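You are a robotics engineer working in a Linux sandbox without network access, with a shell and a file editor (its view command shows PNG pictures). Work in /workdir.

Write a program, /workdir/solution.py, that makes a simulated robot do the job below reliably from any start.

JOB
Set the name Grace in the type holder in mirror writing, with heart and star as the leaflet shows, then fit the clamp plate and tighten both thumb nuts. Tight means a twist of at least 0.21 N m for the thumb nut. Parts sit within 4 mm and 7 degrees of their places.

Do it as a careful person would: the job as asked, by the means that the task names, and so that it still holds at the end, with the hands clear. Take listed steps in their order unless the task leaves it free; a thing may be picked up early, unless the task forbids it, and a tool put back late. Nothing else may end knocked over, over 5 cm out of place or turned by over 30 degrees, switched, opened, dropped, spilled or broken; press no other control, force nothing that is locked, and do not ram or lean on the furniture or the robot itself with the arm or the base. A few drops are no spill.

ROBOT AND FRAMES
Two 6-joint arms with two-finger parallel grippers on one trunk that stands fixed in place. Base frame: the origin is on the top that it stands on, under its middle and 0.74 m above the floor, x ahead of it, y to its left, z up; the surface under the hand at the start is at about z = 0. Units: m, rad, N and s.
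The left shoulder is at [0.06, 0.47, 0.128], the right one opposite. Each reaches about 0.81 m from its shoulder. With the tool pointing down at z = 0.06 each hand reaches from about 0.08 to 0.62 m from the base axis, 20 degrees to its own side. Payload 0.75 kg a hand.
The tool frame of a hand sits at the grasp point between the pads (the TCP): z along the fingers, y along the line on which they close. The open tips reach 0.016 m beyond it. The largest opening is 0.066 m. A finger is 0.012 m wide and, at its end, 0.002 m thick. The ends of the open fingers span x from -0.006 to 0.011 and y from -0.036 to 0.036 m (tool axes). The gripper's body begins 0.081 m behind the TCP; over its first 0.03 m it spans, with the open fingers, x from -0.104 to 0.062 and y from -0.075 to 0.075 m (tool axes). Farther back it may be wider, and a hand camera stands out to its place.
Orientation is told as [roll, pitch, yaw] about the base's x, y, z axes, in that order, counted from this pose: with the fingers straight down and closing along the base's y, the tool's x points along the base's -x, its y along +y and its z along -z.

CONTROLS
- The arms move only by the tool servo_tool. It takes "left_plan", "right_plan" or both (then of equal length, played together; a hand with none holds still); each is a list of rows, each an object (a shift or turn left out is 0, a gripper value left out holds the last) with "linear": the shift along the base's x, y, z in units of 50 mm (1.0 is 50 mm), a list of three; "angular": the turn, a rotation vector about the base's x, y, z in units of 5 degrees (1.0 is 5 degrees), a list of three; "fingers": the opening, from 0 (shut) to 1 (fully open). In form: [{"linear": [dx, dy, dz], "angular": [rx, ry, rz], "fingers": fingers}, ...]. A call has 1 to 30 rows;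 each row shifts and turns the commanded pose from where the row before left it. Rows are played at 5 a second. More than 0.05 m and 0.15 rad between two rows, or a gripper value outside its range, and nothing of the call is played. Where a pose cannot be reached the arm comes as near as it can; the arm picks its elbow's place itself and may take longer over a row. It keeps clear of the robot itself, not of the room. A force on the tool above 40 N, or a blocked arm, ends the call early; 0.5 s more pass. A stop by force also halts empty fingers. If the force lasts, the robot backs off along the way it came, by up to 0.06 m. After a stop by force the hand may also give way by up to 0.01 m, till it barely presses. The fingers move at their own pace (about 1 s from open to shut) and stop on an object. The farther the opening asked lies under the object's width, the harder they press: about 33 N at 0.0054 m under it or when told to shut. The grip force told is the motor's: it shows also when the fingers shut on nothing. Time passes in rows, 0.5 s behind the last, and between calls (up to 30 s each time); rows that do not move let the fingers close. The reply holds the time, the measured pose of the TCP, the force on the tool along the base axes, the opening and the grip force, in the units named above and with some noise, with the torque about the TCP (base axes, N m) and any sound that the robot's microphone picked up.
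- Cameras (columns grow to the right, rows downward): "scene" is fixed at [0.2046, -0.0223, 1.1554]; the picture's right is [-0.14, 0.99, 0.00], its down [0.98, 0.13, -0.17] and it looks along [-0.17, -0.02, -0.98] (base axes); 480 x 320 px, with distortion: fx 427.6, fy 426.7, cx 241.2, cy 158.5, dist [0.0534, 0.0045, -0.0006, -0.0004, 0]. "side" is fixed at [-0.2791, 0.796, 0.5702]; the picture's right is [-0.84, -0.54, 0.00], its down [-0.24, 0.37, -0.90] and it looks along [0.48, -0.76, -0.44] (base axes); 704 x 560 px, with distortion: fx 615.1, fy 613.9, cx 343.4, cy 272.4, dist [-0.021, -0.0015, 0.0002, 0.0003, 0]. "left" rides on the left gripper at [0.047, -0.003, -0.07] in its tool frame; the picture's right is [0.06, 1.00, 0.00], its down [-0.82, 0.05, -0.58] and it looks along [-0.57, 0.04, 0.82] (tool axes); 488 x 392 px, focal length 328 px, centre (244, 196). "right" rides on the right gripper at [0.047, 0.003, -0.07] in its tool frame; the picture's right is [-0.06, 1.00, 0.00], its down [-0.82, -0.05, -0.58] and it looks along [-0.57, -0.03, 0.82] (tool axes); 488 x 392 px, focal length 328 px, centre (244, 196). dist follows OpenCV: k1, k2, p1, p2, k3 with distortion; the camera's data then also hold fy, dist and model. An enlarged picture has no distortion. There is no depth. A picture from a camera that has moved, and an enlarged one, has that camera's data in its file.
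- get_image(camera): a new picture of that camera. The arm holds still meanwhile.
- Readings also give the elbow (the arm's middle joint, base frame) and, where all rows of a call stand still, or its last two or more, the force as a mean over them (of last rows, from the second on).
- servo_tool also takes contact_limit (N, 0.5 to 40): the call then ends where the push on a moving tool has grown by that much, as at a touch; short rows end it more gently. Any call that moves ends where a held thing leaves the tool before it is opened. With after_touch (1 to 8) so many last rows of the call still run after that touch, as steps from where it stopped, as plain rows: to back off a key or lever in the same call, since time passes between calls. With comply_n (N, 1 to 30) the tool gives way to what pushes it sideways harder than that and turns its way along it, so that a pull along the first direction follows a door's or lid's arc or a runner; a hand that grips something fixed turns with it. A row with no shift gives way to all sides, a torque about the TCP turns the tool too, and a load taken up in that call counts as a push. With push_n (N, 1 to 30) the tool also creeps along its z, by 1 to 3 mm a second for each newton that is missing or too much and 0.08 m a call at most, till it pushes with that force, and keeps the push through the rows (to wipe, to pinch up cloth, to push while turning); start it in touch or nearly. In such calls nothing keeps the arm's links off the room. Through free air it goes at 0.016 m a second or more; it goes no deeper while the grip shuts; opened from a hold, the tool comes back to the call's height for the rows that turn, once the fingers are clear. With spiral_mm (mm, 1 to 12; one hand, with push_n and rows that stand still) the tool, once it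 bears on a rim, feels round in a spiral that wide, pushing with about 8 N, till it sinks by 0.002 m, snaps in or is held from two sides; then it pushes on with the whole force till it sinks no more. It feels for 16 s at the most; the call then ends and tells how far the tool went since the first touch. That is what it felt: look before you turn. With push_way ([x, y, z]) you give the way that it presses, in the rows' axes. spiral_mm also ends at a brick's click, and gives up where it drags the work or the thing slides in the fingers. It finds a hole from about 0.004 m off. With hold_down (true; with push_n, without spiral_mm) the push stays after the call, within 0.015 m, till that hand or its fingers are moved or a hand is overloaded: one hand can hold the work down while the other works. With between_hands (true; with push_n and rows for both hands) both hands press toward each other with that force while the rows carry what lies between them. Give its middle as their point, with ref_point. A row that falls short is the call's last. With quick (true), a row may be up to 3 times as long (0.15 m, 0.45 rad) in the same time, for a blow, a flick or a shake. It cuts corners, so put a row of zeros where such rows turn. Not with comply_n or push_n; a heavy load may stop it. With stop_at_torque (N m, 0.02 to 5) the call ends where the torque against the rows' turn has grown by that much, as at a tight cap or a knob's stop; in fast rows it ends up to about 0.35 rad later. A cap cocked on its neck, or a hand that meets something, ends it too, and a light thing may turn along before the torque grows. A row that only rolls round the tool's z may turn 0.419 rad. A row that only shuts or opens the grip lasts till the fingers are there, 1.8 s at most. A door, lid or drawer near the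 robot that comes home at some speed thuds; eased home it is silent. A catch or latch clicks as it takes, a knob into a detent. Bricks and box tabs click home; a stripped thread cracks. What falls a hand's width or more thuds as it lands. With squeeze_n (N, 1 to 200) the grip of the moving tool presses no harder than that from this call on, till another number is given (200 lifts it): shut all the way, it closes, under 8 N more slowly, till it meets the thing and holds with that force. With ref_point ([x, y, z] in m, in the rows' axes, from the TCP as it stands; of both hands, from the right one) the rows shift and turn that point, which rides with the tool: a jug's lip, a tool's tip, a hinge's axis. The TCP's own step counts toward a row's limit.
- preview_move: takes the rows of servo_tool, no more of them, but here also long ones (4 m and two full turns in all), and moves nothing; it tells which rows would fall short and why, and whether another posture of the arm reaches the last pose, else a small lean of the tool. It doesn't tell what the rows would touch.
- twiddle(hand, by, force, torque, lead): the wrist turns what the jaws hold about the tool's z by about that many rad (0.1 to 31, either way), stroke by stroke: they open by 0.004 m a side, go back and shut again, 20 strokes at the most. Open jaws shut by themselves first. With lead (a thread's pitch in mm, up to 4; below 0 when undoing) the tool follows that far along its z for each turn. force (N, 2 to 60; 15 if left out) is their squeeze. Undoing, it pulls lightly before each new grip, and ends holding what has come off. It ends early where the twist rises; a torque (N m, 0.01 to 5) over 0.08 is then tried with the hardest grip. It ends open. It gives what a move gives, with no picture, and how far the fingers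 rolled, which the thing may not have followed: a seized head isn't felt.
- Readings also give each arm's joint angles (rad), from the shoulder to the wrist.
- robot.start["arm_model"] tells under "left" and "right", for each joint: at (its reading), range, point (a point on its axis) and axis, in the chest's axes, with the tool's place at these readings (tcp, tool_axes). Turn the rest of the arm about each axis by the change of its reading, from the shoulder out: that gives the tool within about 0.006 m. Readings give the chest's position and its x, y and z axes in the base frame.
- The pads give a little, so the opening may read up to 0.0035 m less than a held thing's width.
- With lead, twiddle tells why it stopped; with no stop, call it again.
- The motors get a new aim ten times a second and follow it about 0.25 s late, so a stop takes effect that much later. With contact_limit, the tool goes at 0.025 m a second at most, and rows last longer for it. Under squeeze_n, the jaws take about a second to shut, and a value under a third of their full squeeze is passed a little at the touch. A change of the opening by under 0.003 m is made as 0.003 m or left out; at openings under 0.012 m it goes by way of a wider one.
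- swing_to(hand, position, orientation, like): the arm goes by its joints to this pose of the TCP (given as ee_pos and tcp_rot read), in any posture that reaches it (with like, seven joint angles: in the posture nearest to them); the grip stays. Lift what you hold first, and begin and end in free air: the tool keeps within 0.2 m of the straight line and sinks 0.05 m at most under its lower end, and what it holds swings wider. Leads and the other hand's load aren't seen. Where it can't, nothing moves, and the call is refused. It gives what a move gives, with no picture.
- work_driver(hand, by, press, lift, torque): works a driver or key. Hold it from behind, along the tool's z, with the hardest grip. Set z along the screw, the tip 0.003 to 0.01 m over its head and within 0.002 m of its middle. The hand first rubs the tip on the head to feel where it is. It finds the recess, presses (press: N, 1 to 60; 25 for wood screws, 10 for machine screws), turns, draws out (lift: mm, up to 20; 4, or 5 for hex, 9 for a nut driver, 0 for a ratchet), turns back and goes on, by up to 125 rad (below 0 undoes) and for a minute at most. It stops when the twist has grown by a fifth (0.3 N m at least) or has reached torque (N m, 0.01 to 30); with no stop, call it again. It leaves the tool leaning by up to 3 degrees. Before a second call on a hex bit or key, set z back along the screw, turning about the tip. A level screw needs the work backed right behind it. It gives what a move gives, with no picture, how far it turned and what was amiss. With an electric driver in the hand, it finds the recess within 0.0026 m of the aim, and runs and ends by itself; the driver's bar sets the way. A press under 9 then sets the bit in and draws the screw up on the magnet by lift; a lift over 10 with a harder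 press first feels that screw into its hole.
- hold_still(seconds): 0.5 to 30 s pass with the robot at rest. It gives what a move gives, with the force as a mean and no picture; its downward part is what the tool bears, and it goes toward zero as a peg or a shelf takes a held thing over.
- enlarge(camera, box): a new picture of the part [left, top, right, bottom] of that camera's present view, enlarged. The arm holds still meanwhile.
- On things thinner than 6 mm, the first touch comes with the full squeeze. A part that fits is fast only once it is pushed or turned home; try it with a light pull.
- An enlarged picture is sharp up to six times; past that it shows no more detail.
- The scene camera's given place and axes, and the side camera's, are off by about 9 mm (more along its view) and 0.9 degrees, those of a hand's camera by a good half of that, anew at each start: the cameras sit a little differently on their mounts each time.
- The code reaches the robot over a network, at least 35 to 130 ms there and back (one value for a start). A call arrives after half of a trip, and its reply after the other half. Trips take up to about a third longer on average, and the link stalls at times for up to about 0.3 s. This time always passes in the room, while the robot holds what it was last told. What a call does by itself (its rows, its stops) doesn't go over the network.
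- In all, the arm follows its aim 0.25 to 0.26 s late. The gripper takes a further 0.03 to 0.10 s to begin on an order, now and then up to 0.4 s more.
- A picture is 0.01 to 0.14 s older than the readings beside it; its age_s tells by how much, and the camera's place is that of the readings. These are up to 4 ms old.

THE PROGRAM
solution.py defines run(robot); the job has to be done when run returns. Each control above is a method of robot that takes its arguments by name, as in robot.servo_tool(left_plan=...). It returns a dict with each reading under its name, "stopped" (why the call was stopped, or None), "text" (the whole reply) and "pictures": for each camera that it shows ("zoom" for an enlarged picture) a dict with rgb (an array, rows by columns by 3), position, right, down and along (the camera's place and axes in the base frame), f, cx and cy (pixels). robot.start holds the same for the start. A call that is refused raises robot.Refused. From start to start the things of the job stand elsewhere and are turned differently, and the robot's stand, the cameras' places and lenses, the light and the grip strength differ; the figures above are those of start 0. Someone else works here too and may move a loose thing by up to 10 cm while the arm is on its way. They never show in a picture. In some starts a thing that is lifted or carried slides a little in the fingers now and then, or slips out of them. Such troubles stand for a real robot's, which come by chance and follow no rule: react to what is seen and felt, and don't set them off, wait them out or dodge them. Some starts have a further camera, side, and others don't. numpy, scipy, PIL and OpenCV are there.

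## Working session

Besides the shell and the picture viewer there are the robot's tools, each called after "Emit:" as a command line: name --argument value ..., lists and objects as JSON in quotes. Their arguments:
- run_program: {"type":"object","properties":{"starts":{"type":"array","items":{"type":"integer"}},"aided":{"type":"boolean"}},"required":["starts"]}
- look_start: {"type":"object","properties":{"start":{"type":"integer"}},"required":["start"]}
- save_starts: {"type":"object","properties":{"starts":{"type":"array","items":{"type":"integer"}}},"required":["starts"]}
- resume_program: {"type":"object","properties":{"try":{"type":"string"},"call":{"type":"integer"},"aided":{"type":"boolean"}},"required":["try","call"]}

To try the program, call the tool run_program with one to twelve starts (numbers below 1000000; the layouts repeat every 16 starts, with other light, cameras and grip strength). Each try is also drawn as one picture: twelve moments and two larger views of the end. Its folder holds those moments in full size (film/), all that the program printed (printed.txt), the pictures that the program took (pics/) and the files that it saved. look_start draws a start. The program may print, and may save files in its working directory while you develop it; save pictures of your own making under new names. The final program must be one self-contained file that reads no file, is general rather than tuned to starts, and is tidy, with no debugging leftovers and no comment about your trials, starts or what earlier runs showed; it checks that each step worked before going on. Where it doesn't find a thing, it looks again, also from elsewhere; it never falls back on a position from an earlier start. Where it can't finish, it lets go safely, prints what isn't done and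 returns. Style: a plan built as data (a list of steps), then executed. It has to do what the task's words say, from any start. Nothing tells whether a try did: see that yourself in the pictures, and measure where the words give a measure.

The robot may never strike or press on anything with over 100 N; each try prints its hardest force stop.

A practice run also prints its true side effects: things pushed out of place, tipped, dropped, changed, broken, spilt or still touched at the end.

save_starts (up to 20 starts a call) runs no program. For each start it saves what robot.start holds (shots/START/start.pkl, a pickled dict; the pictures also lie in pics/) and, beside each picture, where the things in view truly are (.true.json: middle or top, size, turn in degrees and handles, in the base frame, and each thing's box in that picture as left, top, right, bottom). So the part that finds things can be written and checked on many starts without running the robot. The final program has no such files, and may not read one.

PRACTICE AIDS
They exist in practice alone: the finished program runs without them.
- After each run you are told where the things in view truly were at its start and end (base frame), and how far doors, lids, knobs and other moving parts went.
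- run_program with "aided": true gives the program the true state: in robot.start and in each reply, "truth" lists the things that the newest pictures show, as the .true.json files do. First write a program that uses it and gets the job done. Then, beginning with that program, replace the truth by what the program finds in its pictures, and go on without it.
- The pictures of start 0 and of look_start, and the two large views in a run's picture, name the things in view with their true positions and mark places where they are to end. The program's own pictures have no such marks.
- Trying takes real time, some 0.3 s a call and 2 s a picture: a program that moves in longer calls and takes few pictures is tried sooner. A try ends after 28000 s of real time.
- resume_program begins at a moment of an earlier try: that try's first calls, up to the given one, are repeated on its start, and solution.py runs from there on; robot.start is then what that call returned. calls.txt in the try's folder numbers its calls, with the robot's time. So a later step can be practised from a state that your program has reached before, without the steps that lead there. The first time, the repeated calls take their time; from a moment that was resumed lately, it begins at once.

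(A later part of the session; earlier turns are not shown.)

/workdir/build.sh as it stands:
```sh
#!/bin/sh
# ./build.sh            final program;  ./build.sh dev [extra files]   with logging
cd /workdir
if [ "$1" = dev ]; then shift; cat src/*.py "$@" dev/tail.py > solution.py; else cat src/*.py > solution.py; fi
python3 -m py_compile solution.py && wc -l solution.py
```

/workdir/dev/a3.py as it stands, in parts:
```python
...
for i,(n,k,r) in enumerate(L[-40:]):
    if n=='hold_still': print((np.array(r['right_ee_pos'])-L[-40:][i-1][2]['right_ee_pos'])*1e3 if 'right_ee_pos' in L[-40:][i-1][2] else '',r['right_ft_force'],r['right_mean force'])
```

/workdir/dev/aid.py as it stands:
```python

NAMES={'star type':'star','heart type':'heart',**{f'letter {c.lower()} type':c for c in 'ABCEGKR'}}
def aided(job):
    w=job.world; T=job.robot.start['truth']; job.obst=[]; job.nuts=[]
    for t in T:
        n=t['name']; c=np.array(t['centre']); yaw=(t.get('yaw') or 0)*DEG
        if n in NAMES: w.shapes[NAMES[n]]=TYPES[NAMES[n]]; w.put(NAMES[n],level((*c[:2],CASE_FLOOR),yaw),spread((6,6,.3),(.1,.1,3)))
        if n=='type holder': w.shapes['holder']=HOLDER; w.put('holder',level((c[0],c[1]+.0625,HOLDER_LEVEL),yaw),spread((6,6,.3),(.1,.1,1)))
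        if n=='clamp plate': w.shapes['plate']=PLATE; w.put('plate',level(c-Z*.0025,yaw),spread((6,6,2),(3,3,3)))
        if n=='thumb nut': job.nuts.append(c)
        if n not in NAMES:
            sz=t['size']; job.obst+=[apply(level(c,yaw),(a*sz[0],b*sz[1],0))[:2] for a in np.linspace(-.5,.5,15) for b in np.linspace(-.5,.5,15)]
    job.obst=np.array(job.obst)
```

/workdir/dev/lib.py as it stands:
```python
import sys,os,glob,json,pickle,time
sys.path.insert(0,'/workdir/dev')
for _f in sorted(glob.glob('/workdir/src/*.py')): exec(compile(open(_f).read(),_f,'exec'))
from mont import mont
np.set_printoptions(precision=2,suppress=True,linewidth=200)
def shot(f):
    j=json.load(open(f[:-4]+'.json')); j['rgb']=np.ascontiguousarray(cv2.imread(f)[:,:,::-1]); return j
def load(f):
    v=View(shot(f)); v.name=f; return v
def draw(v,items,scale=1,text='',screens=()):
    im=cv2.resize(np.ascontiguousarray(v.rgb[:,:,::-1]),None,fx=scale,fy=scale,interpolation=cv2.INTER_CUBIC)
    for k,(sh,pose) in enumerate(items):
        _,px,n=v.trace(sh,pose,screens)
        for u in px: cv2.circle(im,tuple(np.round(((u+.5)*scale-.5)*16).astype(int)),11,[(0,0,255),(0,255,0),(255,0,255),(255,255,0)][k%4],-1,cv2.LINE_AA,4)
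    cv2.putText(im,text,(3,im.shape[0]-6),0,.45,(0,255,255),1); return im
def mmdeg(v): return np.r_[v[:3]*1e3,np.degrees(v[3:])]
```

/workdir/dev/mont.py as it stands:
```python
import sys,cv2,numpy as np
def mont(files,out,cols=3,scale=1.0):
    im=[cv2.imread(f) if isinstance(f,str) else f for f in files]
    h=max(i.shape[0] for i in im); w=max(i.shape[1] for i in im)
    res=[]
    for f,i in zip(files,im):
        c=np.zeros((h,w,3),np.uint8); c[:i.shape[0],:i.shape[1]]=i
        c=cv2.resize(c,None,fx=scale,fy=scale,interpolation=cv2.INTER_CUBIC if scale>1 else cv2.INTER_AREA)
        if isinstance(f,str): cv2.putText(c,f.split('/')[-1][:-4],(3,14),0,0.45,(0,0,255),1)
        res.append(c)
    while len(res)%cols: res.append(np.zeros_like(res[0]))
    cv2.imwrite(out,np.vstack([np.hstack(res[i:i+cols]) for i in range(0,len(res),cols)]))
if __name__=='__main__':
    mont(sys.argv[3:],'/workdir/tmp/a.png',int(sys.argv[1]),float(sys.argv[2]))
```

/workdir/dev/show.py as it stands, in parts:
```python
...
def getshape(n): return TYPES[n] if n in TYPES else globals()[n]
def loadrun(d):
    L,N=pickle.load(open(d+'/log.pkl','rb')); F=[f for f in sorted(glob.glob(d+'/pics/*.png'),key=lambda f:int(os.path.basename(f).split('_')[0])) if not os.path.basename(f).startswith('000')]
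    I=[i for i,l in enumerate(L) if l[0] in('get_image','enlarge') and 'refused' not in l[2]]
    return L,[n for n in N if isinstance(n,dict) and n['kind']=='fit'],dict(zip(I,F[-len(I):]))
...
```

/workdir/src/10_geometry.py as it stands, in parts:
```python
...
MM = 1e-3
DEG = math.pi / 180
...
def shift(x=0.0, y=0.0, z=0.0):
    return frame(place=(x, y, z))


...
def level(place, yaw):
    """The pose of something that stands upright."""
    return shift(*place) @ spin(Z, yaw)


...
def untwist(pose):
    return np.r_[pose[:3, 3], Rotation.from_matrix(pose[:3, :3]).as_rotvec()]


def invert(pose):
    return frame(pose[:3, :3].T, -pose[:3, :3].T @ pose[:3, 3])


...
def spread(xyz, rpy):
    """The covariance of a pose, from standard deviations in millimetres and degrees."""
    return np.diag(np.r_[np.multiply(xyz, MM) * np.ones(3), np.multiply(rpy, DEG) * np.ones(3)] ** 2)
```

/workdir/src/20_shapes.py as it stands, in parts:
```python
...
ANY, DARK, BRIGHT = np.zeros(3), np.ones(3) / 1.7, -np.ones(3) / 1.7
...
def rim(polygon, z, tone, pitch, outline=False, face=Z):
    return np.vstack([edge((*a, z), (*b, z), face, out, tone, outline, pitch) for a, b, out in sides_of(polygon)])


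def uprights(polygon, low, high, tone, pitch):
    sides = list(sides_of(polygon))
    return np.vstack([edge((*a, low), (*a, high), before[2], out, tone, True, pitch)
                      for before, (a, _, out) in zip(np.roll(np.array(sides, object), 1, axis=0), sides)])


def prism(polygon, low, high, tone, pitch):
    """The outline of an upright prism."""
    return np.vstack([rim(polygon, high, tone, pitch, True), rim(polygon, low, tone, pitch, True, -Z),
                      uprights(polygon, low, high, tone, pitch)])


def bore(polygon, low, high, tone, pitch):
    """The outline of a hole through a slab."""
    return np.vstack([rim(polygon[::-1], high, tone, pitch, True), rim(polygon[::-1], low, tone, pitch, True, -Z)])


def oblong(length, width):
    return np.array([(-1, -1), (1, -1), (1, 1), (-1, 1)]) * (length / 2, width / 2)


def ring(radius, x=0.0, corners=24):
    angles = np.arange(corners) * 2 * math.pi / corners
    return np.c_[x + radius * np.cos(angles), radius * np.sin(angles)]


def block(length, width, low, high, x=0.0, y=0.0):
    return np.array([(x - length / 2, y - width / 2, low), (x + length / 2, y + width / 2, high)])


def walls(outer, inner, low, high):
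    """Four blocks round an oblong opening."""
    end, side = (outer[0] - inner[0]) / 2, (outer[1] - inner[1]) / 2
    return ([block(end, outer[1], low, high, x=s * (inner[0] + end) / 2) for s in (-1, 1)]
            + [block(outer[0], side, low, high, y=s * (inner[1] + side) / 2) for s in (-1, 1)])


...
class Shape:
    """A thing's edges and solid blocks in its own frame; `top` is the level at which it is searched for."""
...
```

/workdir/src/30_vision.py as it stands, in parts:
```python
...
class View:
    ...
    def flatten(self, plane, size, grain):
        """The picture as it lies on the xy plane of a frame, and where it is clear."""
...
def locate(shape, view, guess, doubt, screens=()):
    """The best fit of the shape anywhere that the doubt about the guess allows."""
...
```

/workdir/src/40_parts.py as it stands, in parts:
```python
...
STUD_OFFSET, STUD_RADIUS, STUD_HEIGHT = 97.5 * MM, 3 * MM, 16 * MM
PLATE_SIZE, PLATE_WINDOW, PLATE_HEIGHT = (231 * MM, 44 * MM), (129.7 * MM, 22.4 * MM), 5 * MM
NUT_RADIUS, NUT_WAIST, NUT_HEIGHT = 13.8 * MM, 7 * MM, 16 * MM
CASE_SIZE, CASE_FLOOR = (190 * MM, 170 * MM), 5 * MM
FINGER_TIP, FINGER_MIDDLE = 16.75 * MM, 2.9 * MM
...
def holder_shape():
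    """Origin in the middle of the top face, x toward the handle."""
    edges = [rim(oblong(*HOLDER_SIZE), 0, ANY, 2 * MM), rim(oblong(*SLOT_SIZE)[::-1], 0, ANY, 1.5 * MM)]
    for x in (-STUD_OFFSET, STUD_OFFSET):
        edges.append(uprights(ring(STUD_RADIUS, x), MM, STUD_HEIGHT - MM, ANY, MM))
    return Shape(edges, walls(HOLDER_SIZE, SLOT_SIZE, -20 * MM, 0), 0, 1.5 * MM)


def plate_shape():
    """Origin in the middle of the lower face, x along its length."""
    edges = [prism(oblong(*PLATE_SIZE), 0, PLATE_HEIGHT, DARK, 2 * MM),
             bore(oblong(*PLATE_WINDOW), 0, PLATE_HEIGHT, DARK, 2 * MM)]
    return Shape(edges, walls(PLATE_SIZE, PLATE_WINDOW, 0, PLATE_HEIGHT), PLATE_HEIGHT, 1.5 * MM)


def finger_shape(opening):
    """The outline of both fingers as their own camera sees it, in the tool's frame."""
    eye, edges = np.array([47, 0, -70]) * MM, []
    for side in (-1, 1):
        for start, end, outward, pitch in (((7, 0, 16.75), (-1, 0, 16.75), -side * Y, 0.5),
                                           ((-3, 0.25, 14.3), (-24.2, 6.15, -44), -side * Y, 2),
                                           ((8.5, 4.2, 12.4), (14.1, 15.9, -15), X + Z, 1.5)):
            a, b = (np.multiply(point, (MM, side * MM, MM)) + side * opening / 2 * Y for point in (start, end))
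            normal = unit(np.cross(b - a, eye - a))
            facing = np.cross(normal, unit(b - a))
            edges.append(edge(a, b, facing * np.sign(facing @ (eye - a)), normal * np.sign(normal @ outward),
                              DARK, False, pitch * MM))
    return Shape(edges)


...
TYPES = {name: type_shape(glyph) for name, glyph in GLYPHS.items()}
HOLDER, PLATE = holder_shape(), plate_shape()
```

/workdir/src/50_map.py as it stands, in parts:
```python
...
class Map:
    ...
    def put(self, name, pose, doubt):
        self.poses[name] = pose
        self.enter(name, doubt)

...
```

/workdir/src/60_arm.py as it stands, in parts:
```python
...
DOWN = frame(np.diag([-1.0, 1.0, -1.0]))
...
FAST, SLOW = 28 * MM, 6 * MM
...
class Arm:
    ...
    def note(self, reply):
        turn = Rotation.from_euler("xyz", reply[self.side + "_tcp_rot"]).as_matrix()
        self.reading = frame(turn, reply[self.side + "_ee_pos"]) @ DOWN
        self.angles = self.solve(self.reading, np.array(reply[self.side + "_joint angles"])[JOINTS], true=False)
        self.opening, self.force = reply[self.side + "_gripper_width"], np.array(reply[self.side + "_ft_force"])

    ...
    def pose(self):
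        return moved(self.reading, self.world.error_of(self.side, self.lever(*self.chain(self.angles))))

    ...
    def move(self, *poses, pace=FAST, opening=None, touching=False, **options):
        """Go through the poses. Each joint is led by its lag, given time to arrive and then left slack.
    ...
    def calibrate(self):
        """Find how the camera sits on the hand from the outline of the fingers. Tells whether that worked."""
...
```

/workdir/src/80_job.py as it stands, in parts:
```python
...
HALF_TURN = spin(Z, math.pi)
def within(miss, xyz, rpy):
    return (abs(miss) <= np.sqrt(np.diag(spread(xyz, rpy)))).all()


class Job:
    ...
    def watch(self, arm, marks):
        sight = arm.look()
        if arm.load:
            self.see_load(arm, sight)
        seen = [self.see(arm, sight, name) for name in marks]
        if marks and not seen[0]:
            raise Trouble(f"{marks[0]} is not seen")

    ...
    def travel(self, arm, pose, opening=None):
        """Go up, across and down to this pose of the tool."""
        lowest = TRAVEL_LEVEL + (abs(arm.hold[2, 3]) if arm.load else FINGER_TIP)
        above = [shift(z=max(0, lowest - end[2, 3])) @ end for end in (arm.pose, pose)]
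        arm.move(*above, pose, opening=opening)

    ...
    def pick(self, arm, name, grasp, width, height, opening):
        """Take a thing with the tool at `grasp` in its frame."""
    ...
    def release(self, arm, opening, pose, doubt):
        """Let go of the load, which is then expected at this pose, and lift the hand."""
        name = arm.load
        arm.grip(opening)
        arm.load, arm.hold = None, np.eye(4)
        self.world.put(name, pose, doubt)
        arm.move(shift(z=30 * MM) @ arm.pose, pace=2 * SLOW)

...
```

View /workdir/tmp/a.png

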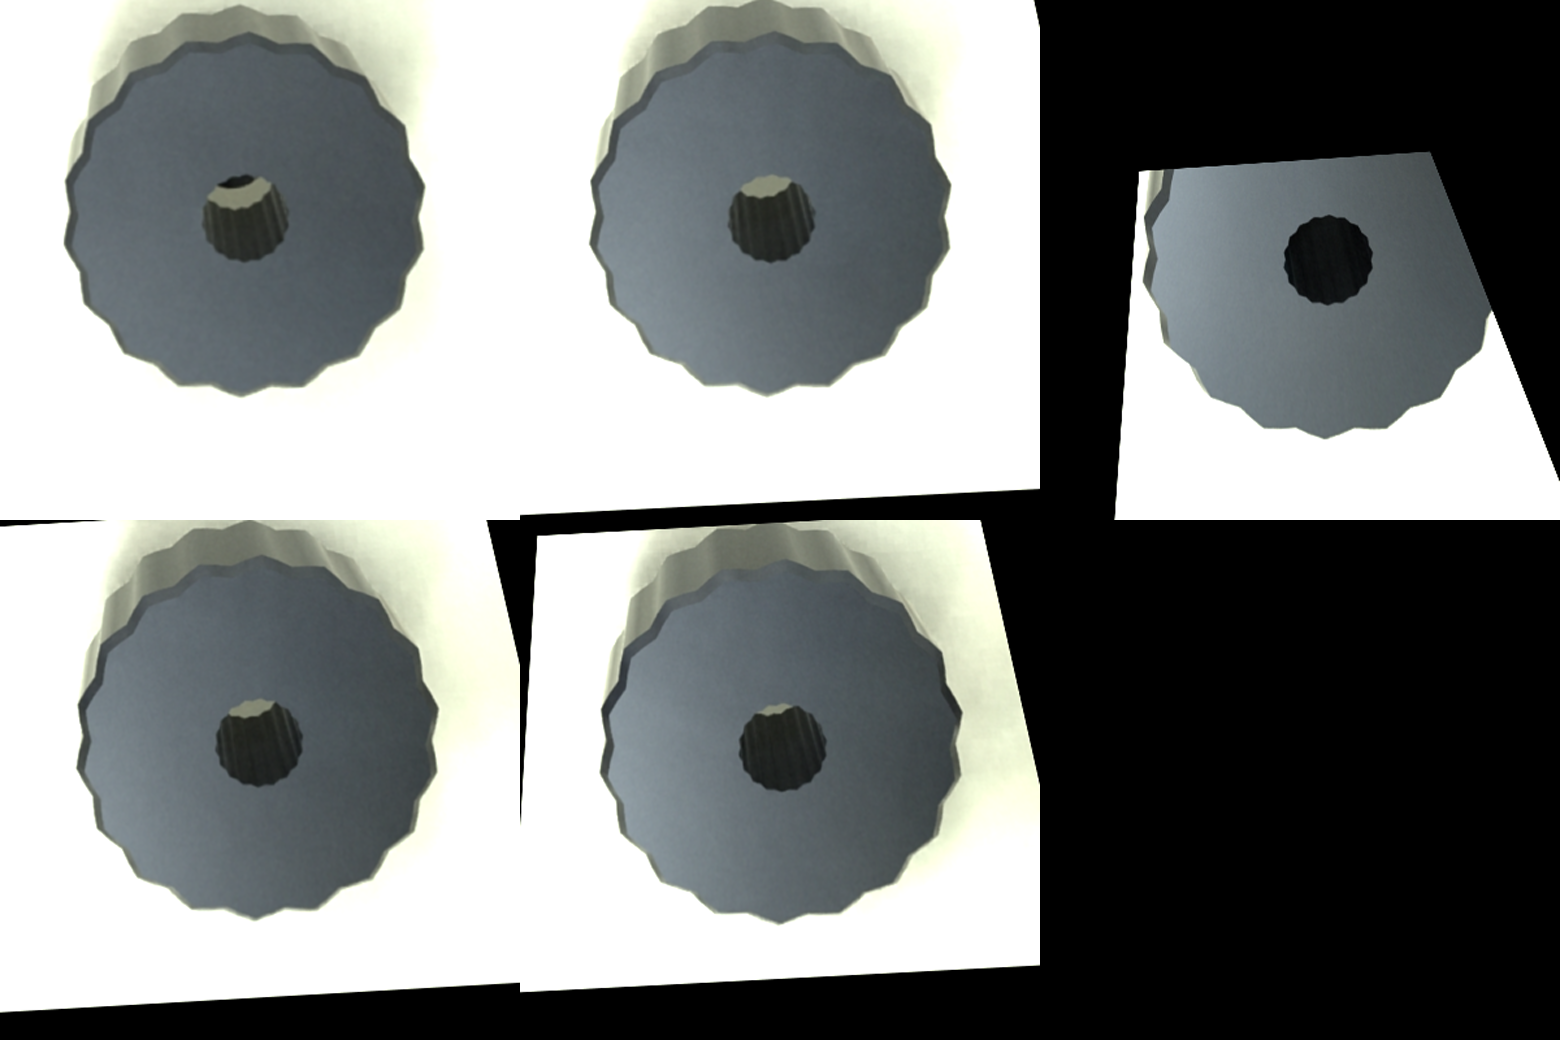

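```bash
cd /workdir
python3 - <<'E'
import re
p='src/40_parts.py'; s=open(p).read()
s=s.replace("NUT_RADIUS, NUT_WAIST, NUT_HEIGHT = 13.8 * MM, 7 * MM, 16 * MM","NUT_RADIUS, NUT_HUB, NUT_HEIGHT = 14 * MM, 5 * MM, 16 * MM")
s=s.replace("""             bore(oblong(*PLATE_WINDOW), 0, PLATE_HEIGHT, DARK, 2 * MM)]
""","""             bore(oblong(*PLATE_WINDOW), 0, PLATE_HEIGHT, DARK, 2 * MM)]
    edges += [rim(ring(3.7 * MM, x, 12)[::-1], PLATE_HEIGHT, DARK, 2 * MM, True) for x in (-STUD_OFFSET, STUD_OFFSET)]
""")
s=s.replace('''def finger_shape(''','''def nut_shape():
    """Origin under the hub."""
    chamfer = 0.7 * MM
    lobes, low, high = ring(1, corners=36) * np.tile([[NUT_RADIUS], [NUT_RADIUS - chamfer]], (18, 1)), NUT_HUB, NUT_HEIGHT
    edges = [rim(lobes, high - chamfer, DARK, MM, True), rim(lobes, low + chamfer, DARK, MM, True, -Z),
             uprights(ring(NUT_RADIUS - chamfer / 2), low + chamfer, high - chamfer, DARK, MM),
             rim(ring(3.3 * MM)[::-1], high, ANY, MM)]
    return Shape(edges, [block(18 * MM, 18 * MM, low, high)], high, 0.8 * MM)


def finger_shape(''')
s=s.replace("HOLDER, PLATE = holder_shape(), plate_shape()","HOLDER, PLATE, NUT = holder_shape(), plate_shape(), nut_shape()")
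open(p,'w').write(s)
E
cat > dev/n2.py <<'E'
from lib import *
from show import loadrun
d='runs/014_start14'; L,N=pickle.load(open(d+'/log.pkl','rb')); cams={n['call']:n for n in N if n['kind']=='cam'}
_,_,P=loadrun(d); ims=[]
for i,n in cams.items():
    v=load(P[i]); g=invert(n['cam'])@shift(*n['c'])
    f=locate(NUT,v,g,spread((8,8,2),(1,1,8))); print(i,round(f.share,2),f.count,mmdeg(untwist(invert(g)@f.pose)),mmdeg(np.sqrt(np.diag(np.linalg.inv(f.information+np.eye(6))))))
    ims.append(draw(v,[(NUT,f.pose)],2)[:500,200:750])
mont(ims,'tmp/a.png',3,1)
s=pickle.load(open('shots/14/start.pkl','rb'))
for k,v in s['arm_model']['right'].items(): print(k,np.array(v).round(3).tolist())
E
python3 dev/n2.py
```

```text
5 0.97 112 [-1.46 -3.83  1.55  0.1   0.65 11.11] [0.24 0.22 0.36 1.1  1.1  0.74]
8 0.91 105 [-1.02 -4.17  1.63 -0.27  0.67 -8.86] [0.2  0.2  0.25 0.91 0.93 0.65]
11 0.0 0 [0. 0. 0. 0. 0. 0.] [1000.  1000.  1000.    57.3   57.3   57.3]
14 0.93 67 [ 1.62 -1.33  1.57  0.51  0.51 -9.07] [0.1  0.21 0.14 0.39 0.43 0.61]
17 0.93 108 [-0.57 -3.68  1.44 -0.36  0.75 -8.86] [0.18 0.18 0.21 0.78 0.85 0.63]
20 0.92 107 [-0.23 -3.45  1.5  -0.4   0.87 -8.88] [0.16 0.17 0.17 0.73 0.74 0.58]
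at [0.69, 0.054, 0.0, 1.527, 0.003, 1.571, 0.687]
range [[-3.054, 3.054], [-1.815, 1.222], [0.0, 0.0], [0.035, 3.107], [-3.054, 3.054], [-1.833, 2.199], [-3.054, 3.054]]
point [[0.06, -0.47, -0.048], [0.06, -0.47, 0.0], [0.06, -0.47, 0.0], [0.118, -0.422, 0.296], [0.273, -0.295, 0.294], [0.35, -0.231, 0.293], [0.349, -0.231, 0.189]]
axis [[0.0, 0.0, 1.0], [-0.636, 0.772, 0.0], [0.0, 0.0, 0.0], [-0.636, 0.772, 0.0], [0.772, 0.636, -0.01], [-0.636, 0.772, 0.004], [-0.01, -0.004, -1.0]]Traceback (most recent call last):
  File "/workdir/dev/n2.py", line 11, in <module>
    for k,v in s['arm_model']['right'].items(): print(k,np.array(v).round(3).tolist())
                                                        ~~~~~~~~~~~~~~~~~^^^
numpy._core._exceptions._UFuncOutputCastingError: Cannot cast ufunc 'multiply' output from dtype('float64') to dtype('bool') with casting rule 'same_kind'
```

View /workdir/tmp/a.png

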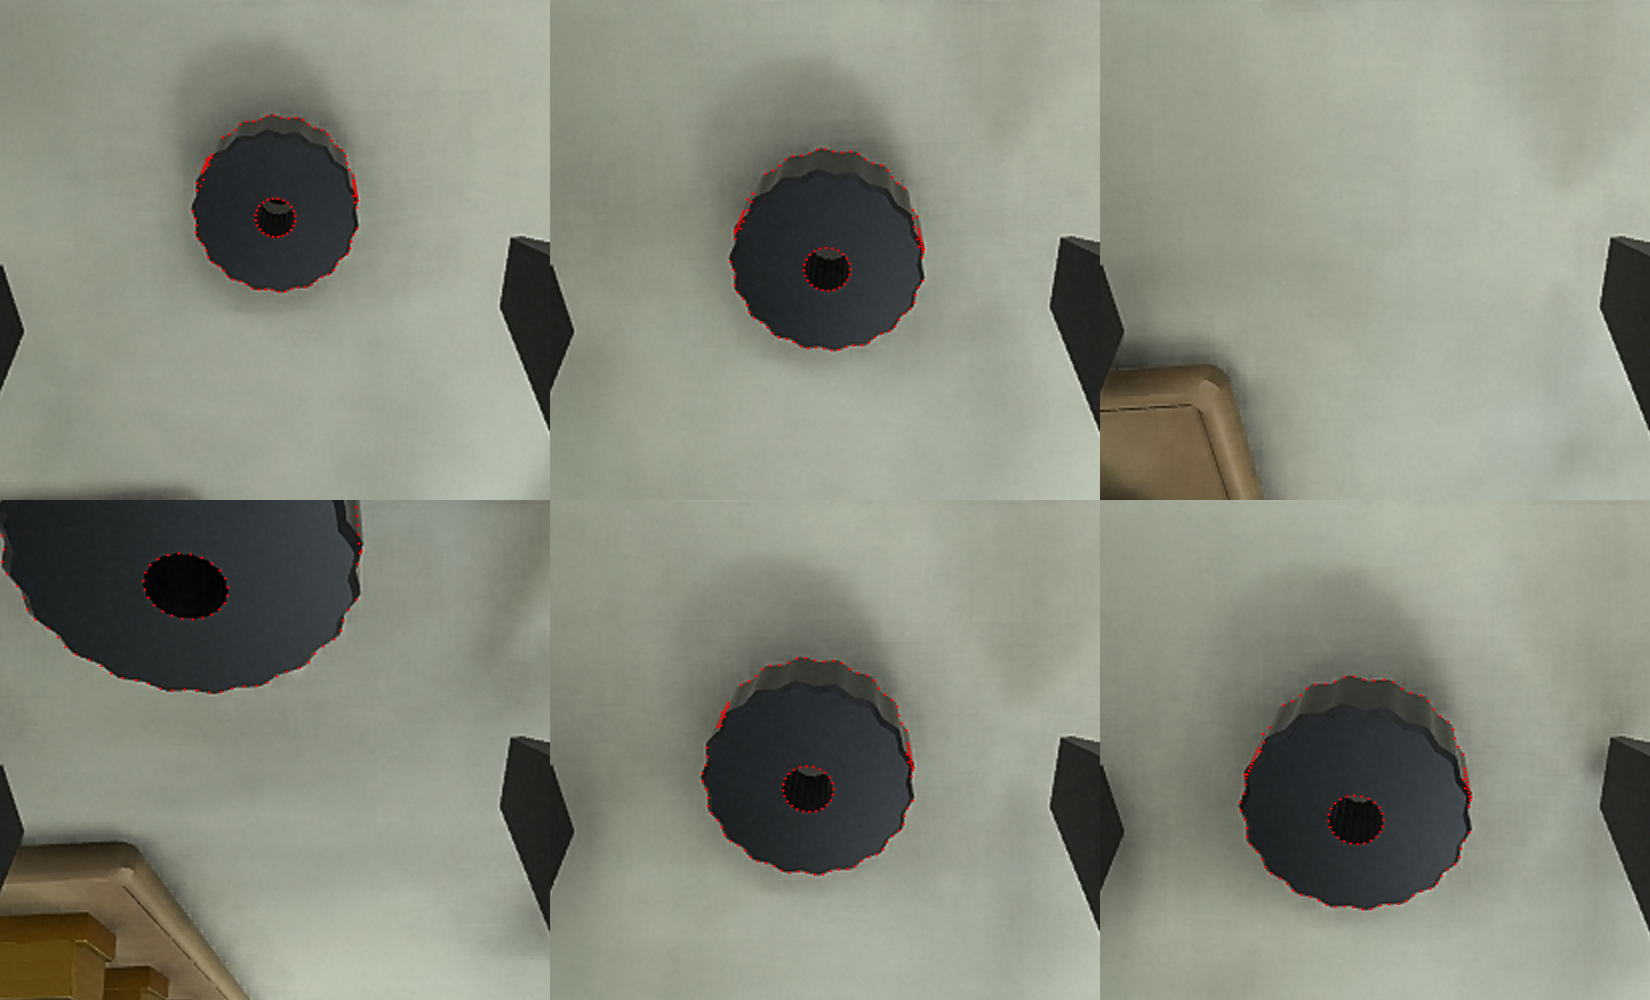

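```bash
cd /workdir && cat > dev/e9.py <<'E'
def rel(job,arm,goal): return mmdeg(untwist(invert(job.world.poses['holder']@goal)@arm.pose@arm.hold))
def steer(self, arm, marks, goal, xyz, rpy):
    for _ in range(4):
        self.watch(arm, marks)
        target = self.world.poses[marks[0]] @ goal
        if within(untwist(invert(target) @ arm.pose @ arm.hold), xyz, rpy): return
        arm.move(target @ invert(arm.hold), pace=SLOW)
Job.steer=steer
def run(robot):
    job=Job(robot); aided(job); arm=job.right; w=job.world; print(arm.calibrate())
    job.travel(arm, w.poses['holder']@shift(z=.07)@HALF_TURN@DOWN); job.watch(arm,['holder'])
    grasp=DOWN@shift(x=-2*MM,z=-FINGER_TIP-.5*MM)
    job.pick(arm,'plate',grasp,PLATE_SIZE[1],PLATE_HEIGHT,60*MM); print('hold',mmdeg(untwist(grasp@arm.hold)),arm.opening)
    G=HALF_TURN
    job.travel(arm,w.poses['holder']@shift(z=.035)@G@invert(arm.hold))
    job.steer(arm,['holder'],shift(z=.019)@G,(1,1,1.5),.5); print(rel(job,arm,G))
    for z in (12,6,1):
        arm.move(w.poses['holder']@shift(z=z*MM)@G@invert(arm.hold),pace=SLOW/2,touching=True); job.watch(arm,['holder']); print(z,rel(job,arm,G),arm.force)
    job.release(arm,56*MM,w.poses['holder']@G,spread(.5,.3)); job.watch(arm,['holder','plate']); job.placed.append('plate')
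    print('plate',mmdeg(untwist(invert(w.poses['holder']@G)@w.poses['plate'])))
    c=max(job.nuts,key=lambda c:c[1])*(1,1,0)
    w.shapes['nut']=NUT; w.put('nut',level(c,90*DEG),spread((6,6,.3),(.1,.1,8)))
    grasp=DOWN@shift(x=-.5*MM,z=-FINGER_TIP-3*MM)
    job.pick(arm,'nut',grasp,2*NUT_RADIUS,NUT_HEIGHT,48*MM); print('hold',mmdeg(untwist(grasp@arm.hold)),arm.opening)
    G=shift(-STUD_OFFSET)@HALF_TURN
    job.travel(arm,w.poses['holder']@shift(z=.035)@G@invert(arm.hold))
    job.steer(arm,['holder'],shift(z=.019)@G,(.7,.7,1.5),1); print(rel(job,arm,G))
    for z in (14,11):
        arm.move(w.poses['holder']@shift(z=z*MM)@G@invert(arm.hold),pace=SLOW/2,touching=True); job.watch(arm,['holder']); print(z,rel(job,arm,G),arm.force)
    print('CALL',len(robot.log))
    for k in range(6):
        r=robot.twiddle(hand='right',by=6.28*(1 if k<2 else 3),force=15,torque=.3,lead=1.0); print(r['text'][:900] if k==0 else r['text'].split('time:')[0],{k:v for k,v in r.items() if k in('time','stopped','right_tcp_rot','right_ft_torque','right_ft_force','right_gripper_width')}); arm.note(r); arm.command=arm.reading
        job.watch(arm,['holder']); print(rel(job,arm,G))
E
./build.sh dev dev/aid.py dev/e9.py
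```

```text
910 solution.py
```

Emit:
run_program --starts '[14]' --aided true

```text
start 14: the program ran to its end; ended at 16 s after 14 calls; force stops 0; side effects: ty plate is still touched; picture: runs/015_start14/film.png
truly, at the start (base frame, m): star type middle [0.179, 0.005, 0.017], turned -88.0 degrees; letter e type middle [0.226, 0.118, 0.017], turned -91.0 degrees; letter c type middle [0.283, 0.01, 0.017], turned -88.0 degrees; letter a type middle [0.278, 0.12, 0.017], turned -91.0 degrees; letter r type middle [0.174, 0.115, 0.017], turned -91.0 degrees; letter g type middle [0.228, 0.063, 0.017], turned -85.0 degrees; heart type middle [0.176, 0.06, 0.017], turned -85.0 degrees; clamp plate middle [0.427, -0.072, 0.003], turned 95.0 degrees; thumb nut middle [0.122, -0.114, 0.008], turned -29.0 degrees; thumb nut middle [0.132, -0.359, 0.008], turned 171.0 degrees; type holder middle [0.3, -0.263, 0.024], turned -90.0 degrees; letter b type middle [0.28, 0.065, 0.017], turned -85.0 degrees; type case middle [0.228, 0.063, 0.004], turned -88.0 degrees; letter k type middle [0.231, 0.008, 0.017], turned -88.0 degrees; plate rest middle [0.41, -0.37, 0.007], turned -90.0 degrees; leaflet middle [0.627, -0.191, 0.133], turned -86.0 degrees
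truly, at the end (base frame, m): star type middle [0.179, 0.005, 0.017], turned -88.0 degrees; letter e type middle [0.226, 0.118, 0.017], turned -91.0 degrees; letter c type middle [0.283, 0.01, 0.017], turned -88.0 degrees; letter a type middle [0.278, 0.12, 0.017], turned -91.0 degrees; letter r type middle [0.174, 0.115, 0.017], turned -91.0 degrees; letter g type middle [0.228, 0.063, 0.017], turned -85.0 degrees; heart type middle [0.176, 0.06, 0.017], turned -85.0 degrees; clamp plate middle [0.427, -0.071, 0.007], turned 95.0 degrees; thumb nut middle [0.122, -0.114, 0.008], turned -29.0 degrees; thumb nut middle [0.132, -0.359, 0.008], turned 171.0 degrees; letter b type middle [0.28, 0.065, 0.017], turned -85.0 degrees; type holder middle [0.3, -0.263, 0.024], turned -90.0 degrees; letter k type middle [0.231, 0.008, 0.017], turned -88.0 degrees; leaflet middle [0.627, -0.191, 0.133], turned -86.0 degrees; type case middle [0.228, 0.063, 0.004], turned -88.0 degrees; plate rest middle [0.41, -0.37, 0.007], turned -90.0 degrees
True
Traceback (most recent call last):
  File "solution.py", line 907, in run
    try: _run(LOG)
         ~~~~^^^^^
  File "solution.py", line 855, in run
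    job.pick(arm,'plate',grasp,PLATE_SIZE[1],PLATE_HEIGHT,60*MM); print('hold',mmdeg(untwist(grasp@arm.hold)),arm.opening)
    ~~~~~~~~^^^^^^^^^^^^^^^^^^^^^^^^^^^^^^^^^^^^^^^^^^^^^^^^^^^^
  File "solution.py", line 765, in pick
    self.watch(arm, [])
    ~~~~~~~~~~^^^^^^^^^
  File "solution.py", line 718, in watch
    self.see_load(arm, sight)
    ~~~~~~~~~~~~~^^^^^^^^^^^^
  File "solution.py", line 713, in see_load
    raise Trouble(f"{arm.load} is not seen in the hand")
<run_path>.Trouble: plate is not seen in the hand

calls 15 time 16.3 cpu 1.8
```

```bash
cd /workdir && python3 dev/show.py 015 0 99 1.2 3
```

```text
3 HOLDER 0.89 322 [-4.99 -4.74 -1.34 -0.48  1.53  0.22] sig [9.1 9.  5.4 2.  2.  3.5] 0.6
5 PLATE 0.83 237 [-1.91  2.07  0.29  1.65 -0.34  0.95] sig [7.7 7.5 2.9 3.1 3.1 3.2] 0.4
7 PLATE 0.82 232 [-0.16 -0.65  0.17  0.11 -0.1  -0.05] sig [0.7 0.6 0.6 1.1 0.4 0.3] 0.0
9 PLATE 0.72 209 [ 0.05 -0.53 -0.   -0.04 -0.07 -0.05] sig [0.5 0.3 0.4 0.7 0.3 0.2] 0.0
11 PLATE 0.71 203 [ 0.04 -0.15 -0.01 -0.01 -0.03  0.01] sig [0.4 0.2 0.2 0.5 0.2 0.2] 0.0
14 PLATE 0.65 174 [ 0.01  0.02 -0.11  0.1  -0.19 -0.05] sig [0.4 0.2 0.4 1.  1.8 1. ] 0.0
14 PLATE 0.64 171 [ 0.07  0.02 -0.14  0.04 -0.19 -0.05] sig [2.5 1.2 2.5 1.  6.  1. ] 0.2
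```

View /workdir/tmp/a.png

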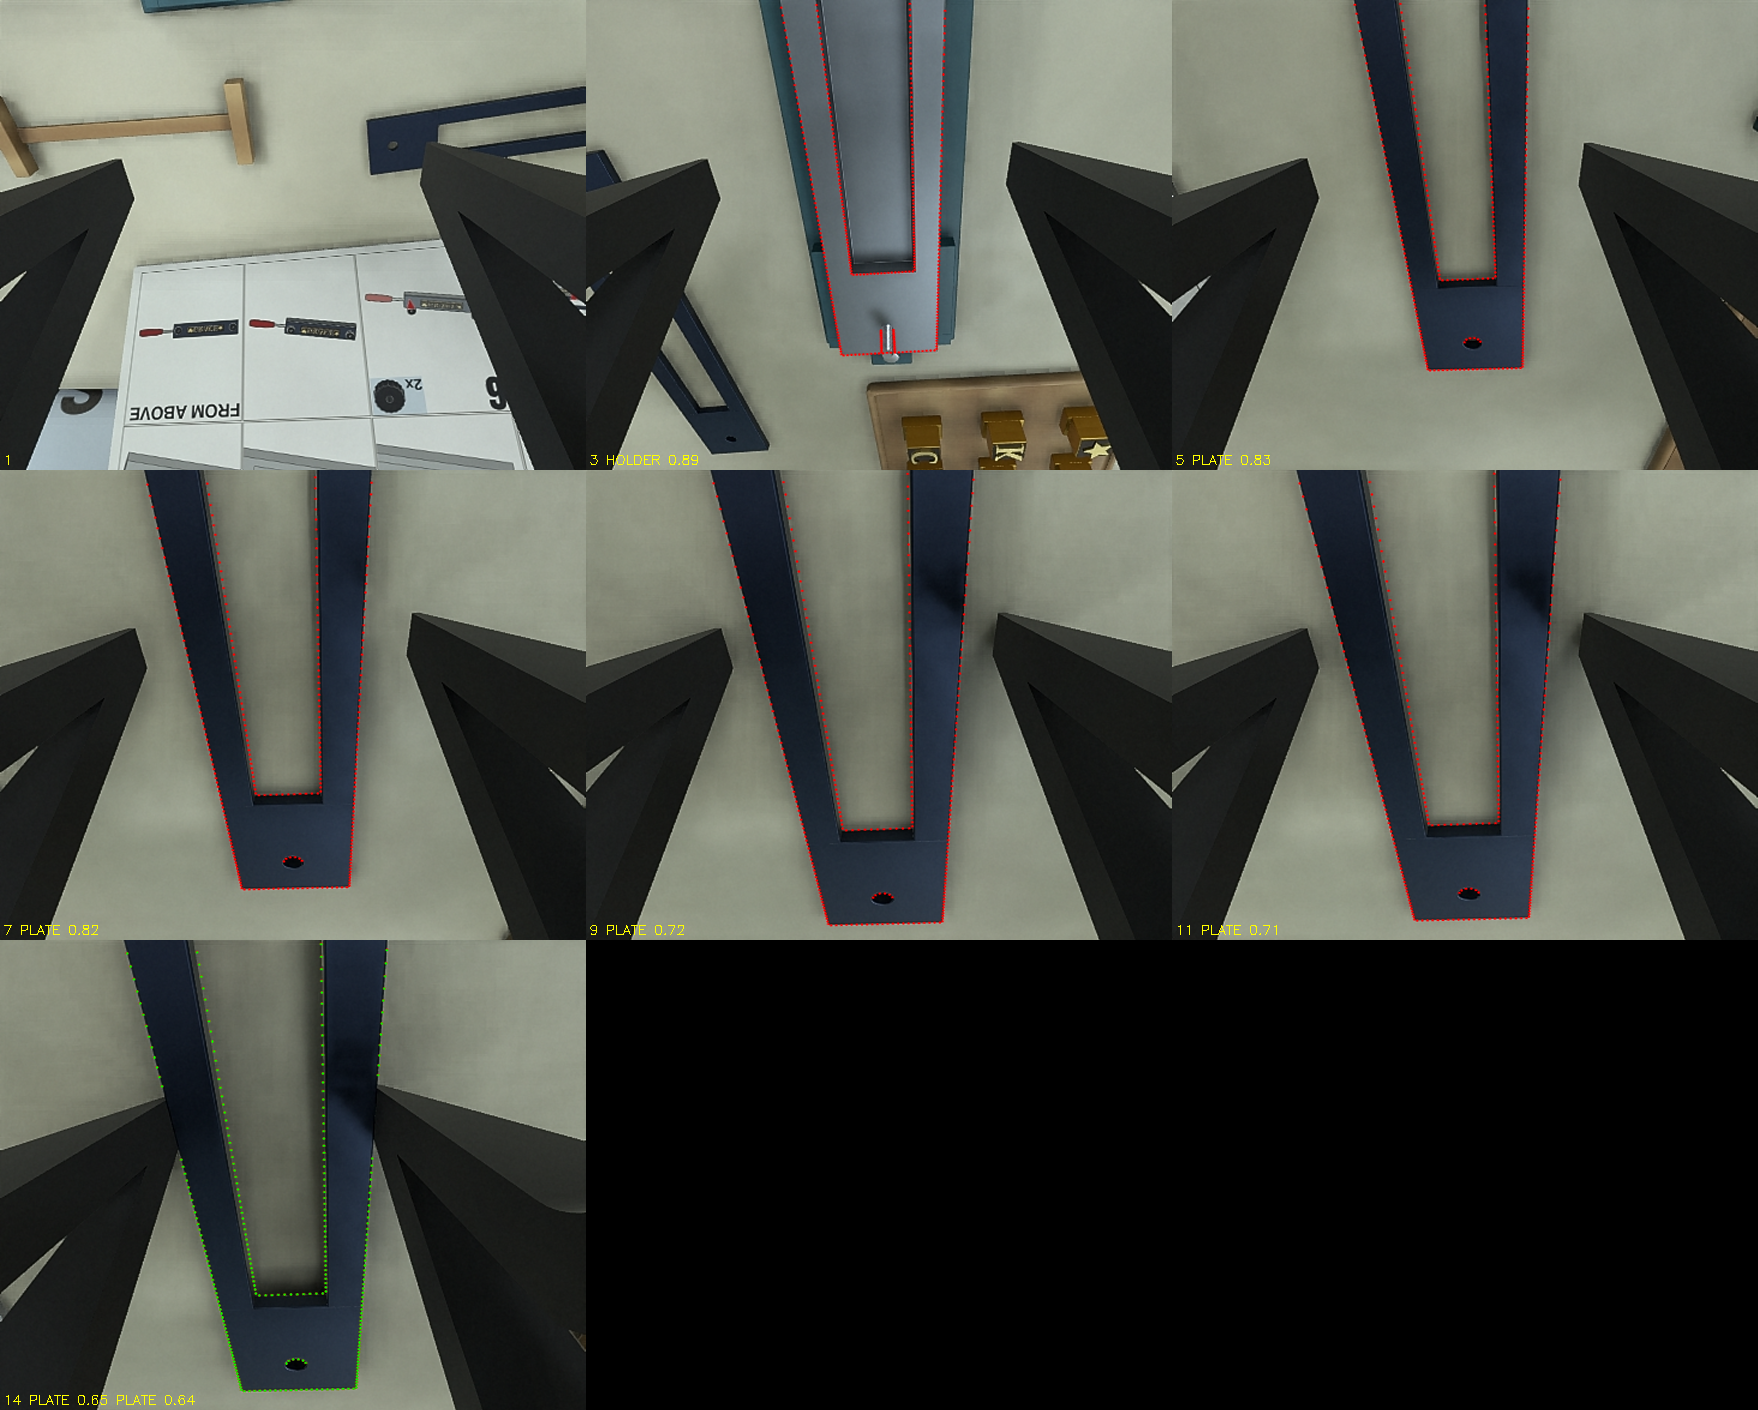

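```bash
cd /workdir && cat > dev/p1.py <<'E'
from lib import *
from show import loadrun
L,N,P=loadrun('runs/015_start14'); ims=[]
for i in (5,11,14):
    v=load(P[i]); n=[n for n in N if n['call']==i][0]; pose=n['fit'][0]
    im,ok=v.flatten(pose@shift(x=.035,z=PLATE_HEIGHT),(1700,560),0.1*MM)
    im=np.clip((im/255)**.5*255,0,255).astype(np.uint8)[:,:,::-1].copy()
    for y in (-220,-112,112,220):
        for x in range(0,1700,60): cv2.line(im,(x,280+y),(x+8,280+y),(0,0,255),1)
    for x in (648,975,1155): cv2.line(im,(850-350+x,200),(850-350+x,215),(0,0,255),1)
    ims.append(im)
mont(ims,'tmp/a.png',1,1)
E
python3 dev/p1.py
```

```text
(no output)
```

View /workdir/tmp/a.png

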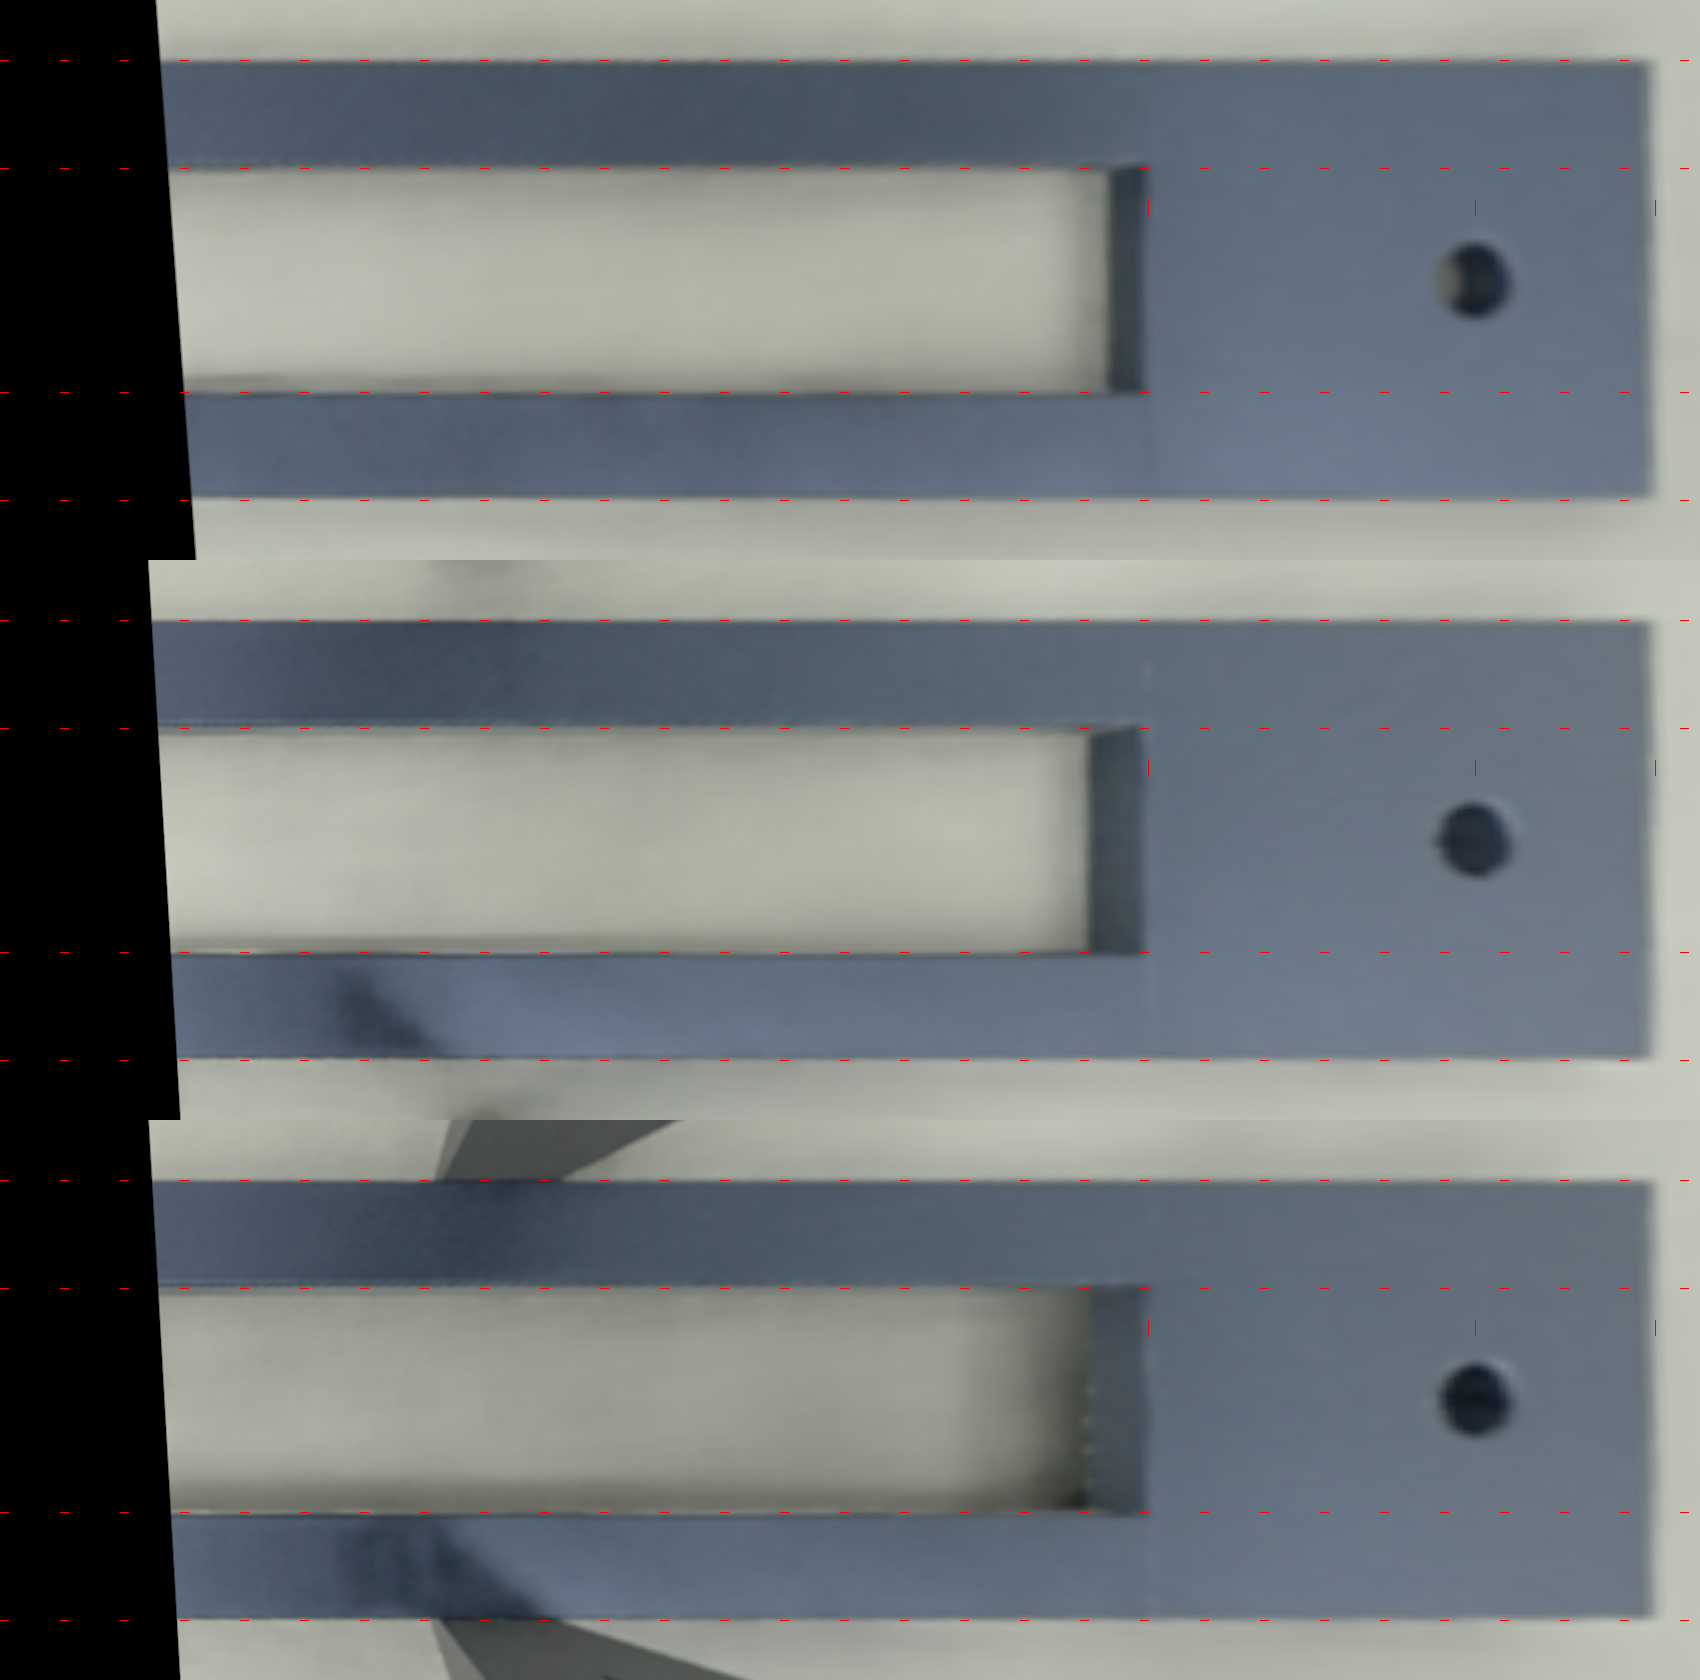

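```bash
cd /workdir && python3 - <<'E'
p='src/40_parts.py'; s=open(p).read()
a=s.index("    edges = [prism(oblong(*PLATE_SIZE)"); b=s.index("    return Shape(edges, walls(PLATE_SIZE")
s=s[:a]+'''    sill = rim(oblong(*PLATE_WINDOW)[::-1], 0, DARK, 2 * MM, True, -Z)
    edges = [prism(oblong(*PLATE_SIZE), 0, PLATE_HEIGHT, DARK, 2 * MM), sill[abs(sill[:, 1]) < 10 * MM],
             rim(oblong(*PLATE_WINDOW)[::-1], PLATE_HEIGHT, ANY, 2 * MM)]
    edges += [rim(ring(3.7 * MM, x, 12)[::-1], PLATE_HEIGHT, ANY, 2 * MM) for x in (-STUD_OFFSET, STUD_OFFSET)]
'''+s[b:]
s=s.replace("(231 * MM, 44 * MM), (129.7 * MM, 22.4 * MM), 5 * MM","(230.7 * MM, 43.7 * MM), (129.6 * MM, 22.7 * MM), 5 * MM")
open(p,'w').write(s)
p='src/20_shapes.py'; s=open(p).read()
a=s.index("def bore("); b=s.index("def oblong(")
open(p,'w').write(s[:a]+s[b:])
E
cat > dev/refit.py <<'E'
# python3 dev/refit.py RUN SHAPE : repeat the logged fits with the present models
from lib import *
from show import loadrun,getshape
L,N,P=loadrun(glob.glob('runs/'+sys.argv[1]+'*')[0])
for n in N:
    if n['shape']!=sys.argv[2]: continue
    v=load(P[n['call']]); v.clear=cv2.imdecode(n['clear'],0)
    f=locate(getshape(n['shape']),v,n['guess'],n['doubt'],[(getshape(s),p) for s,p in n['screens']]); print(n['call'],round(n['fit'][1],2),round(f.share,2),f.count,mmdeg(untwist(invert(n['fit'][0])@f.pose)))
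E
python3 dev/refit.py 015 PLATE; ./build.sh dev dev/aid.py dev/e9.py
```

```text
5 0.83 0.93 276 [-0.84 -0.    0.48  0.04 -0.12  0.03]
7 0.82 0.99 292 [-0.56  0.01  0.29 -0.   -0.04  0.  ]
9 0.72 1.0 302 [-0.4   0.02  0.27 -0.03  0.    0.  ]
11 0.71 1.0 298 [-0.25  0.02  0.19 -0.04  0.   -0.  ]
14 0.65 0.95 271 [-0.23  0.04  0.26 -0.27  0.02 -0.01]
14 0.64 0.95 268 [-0.81  0.05  0.38 -0.06 -0.05 -0.  ]
906 solution.py
```

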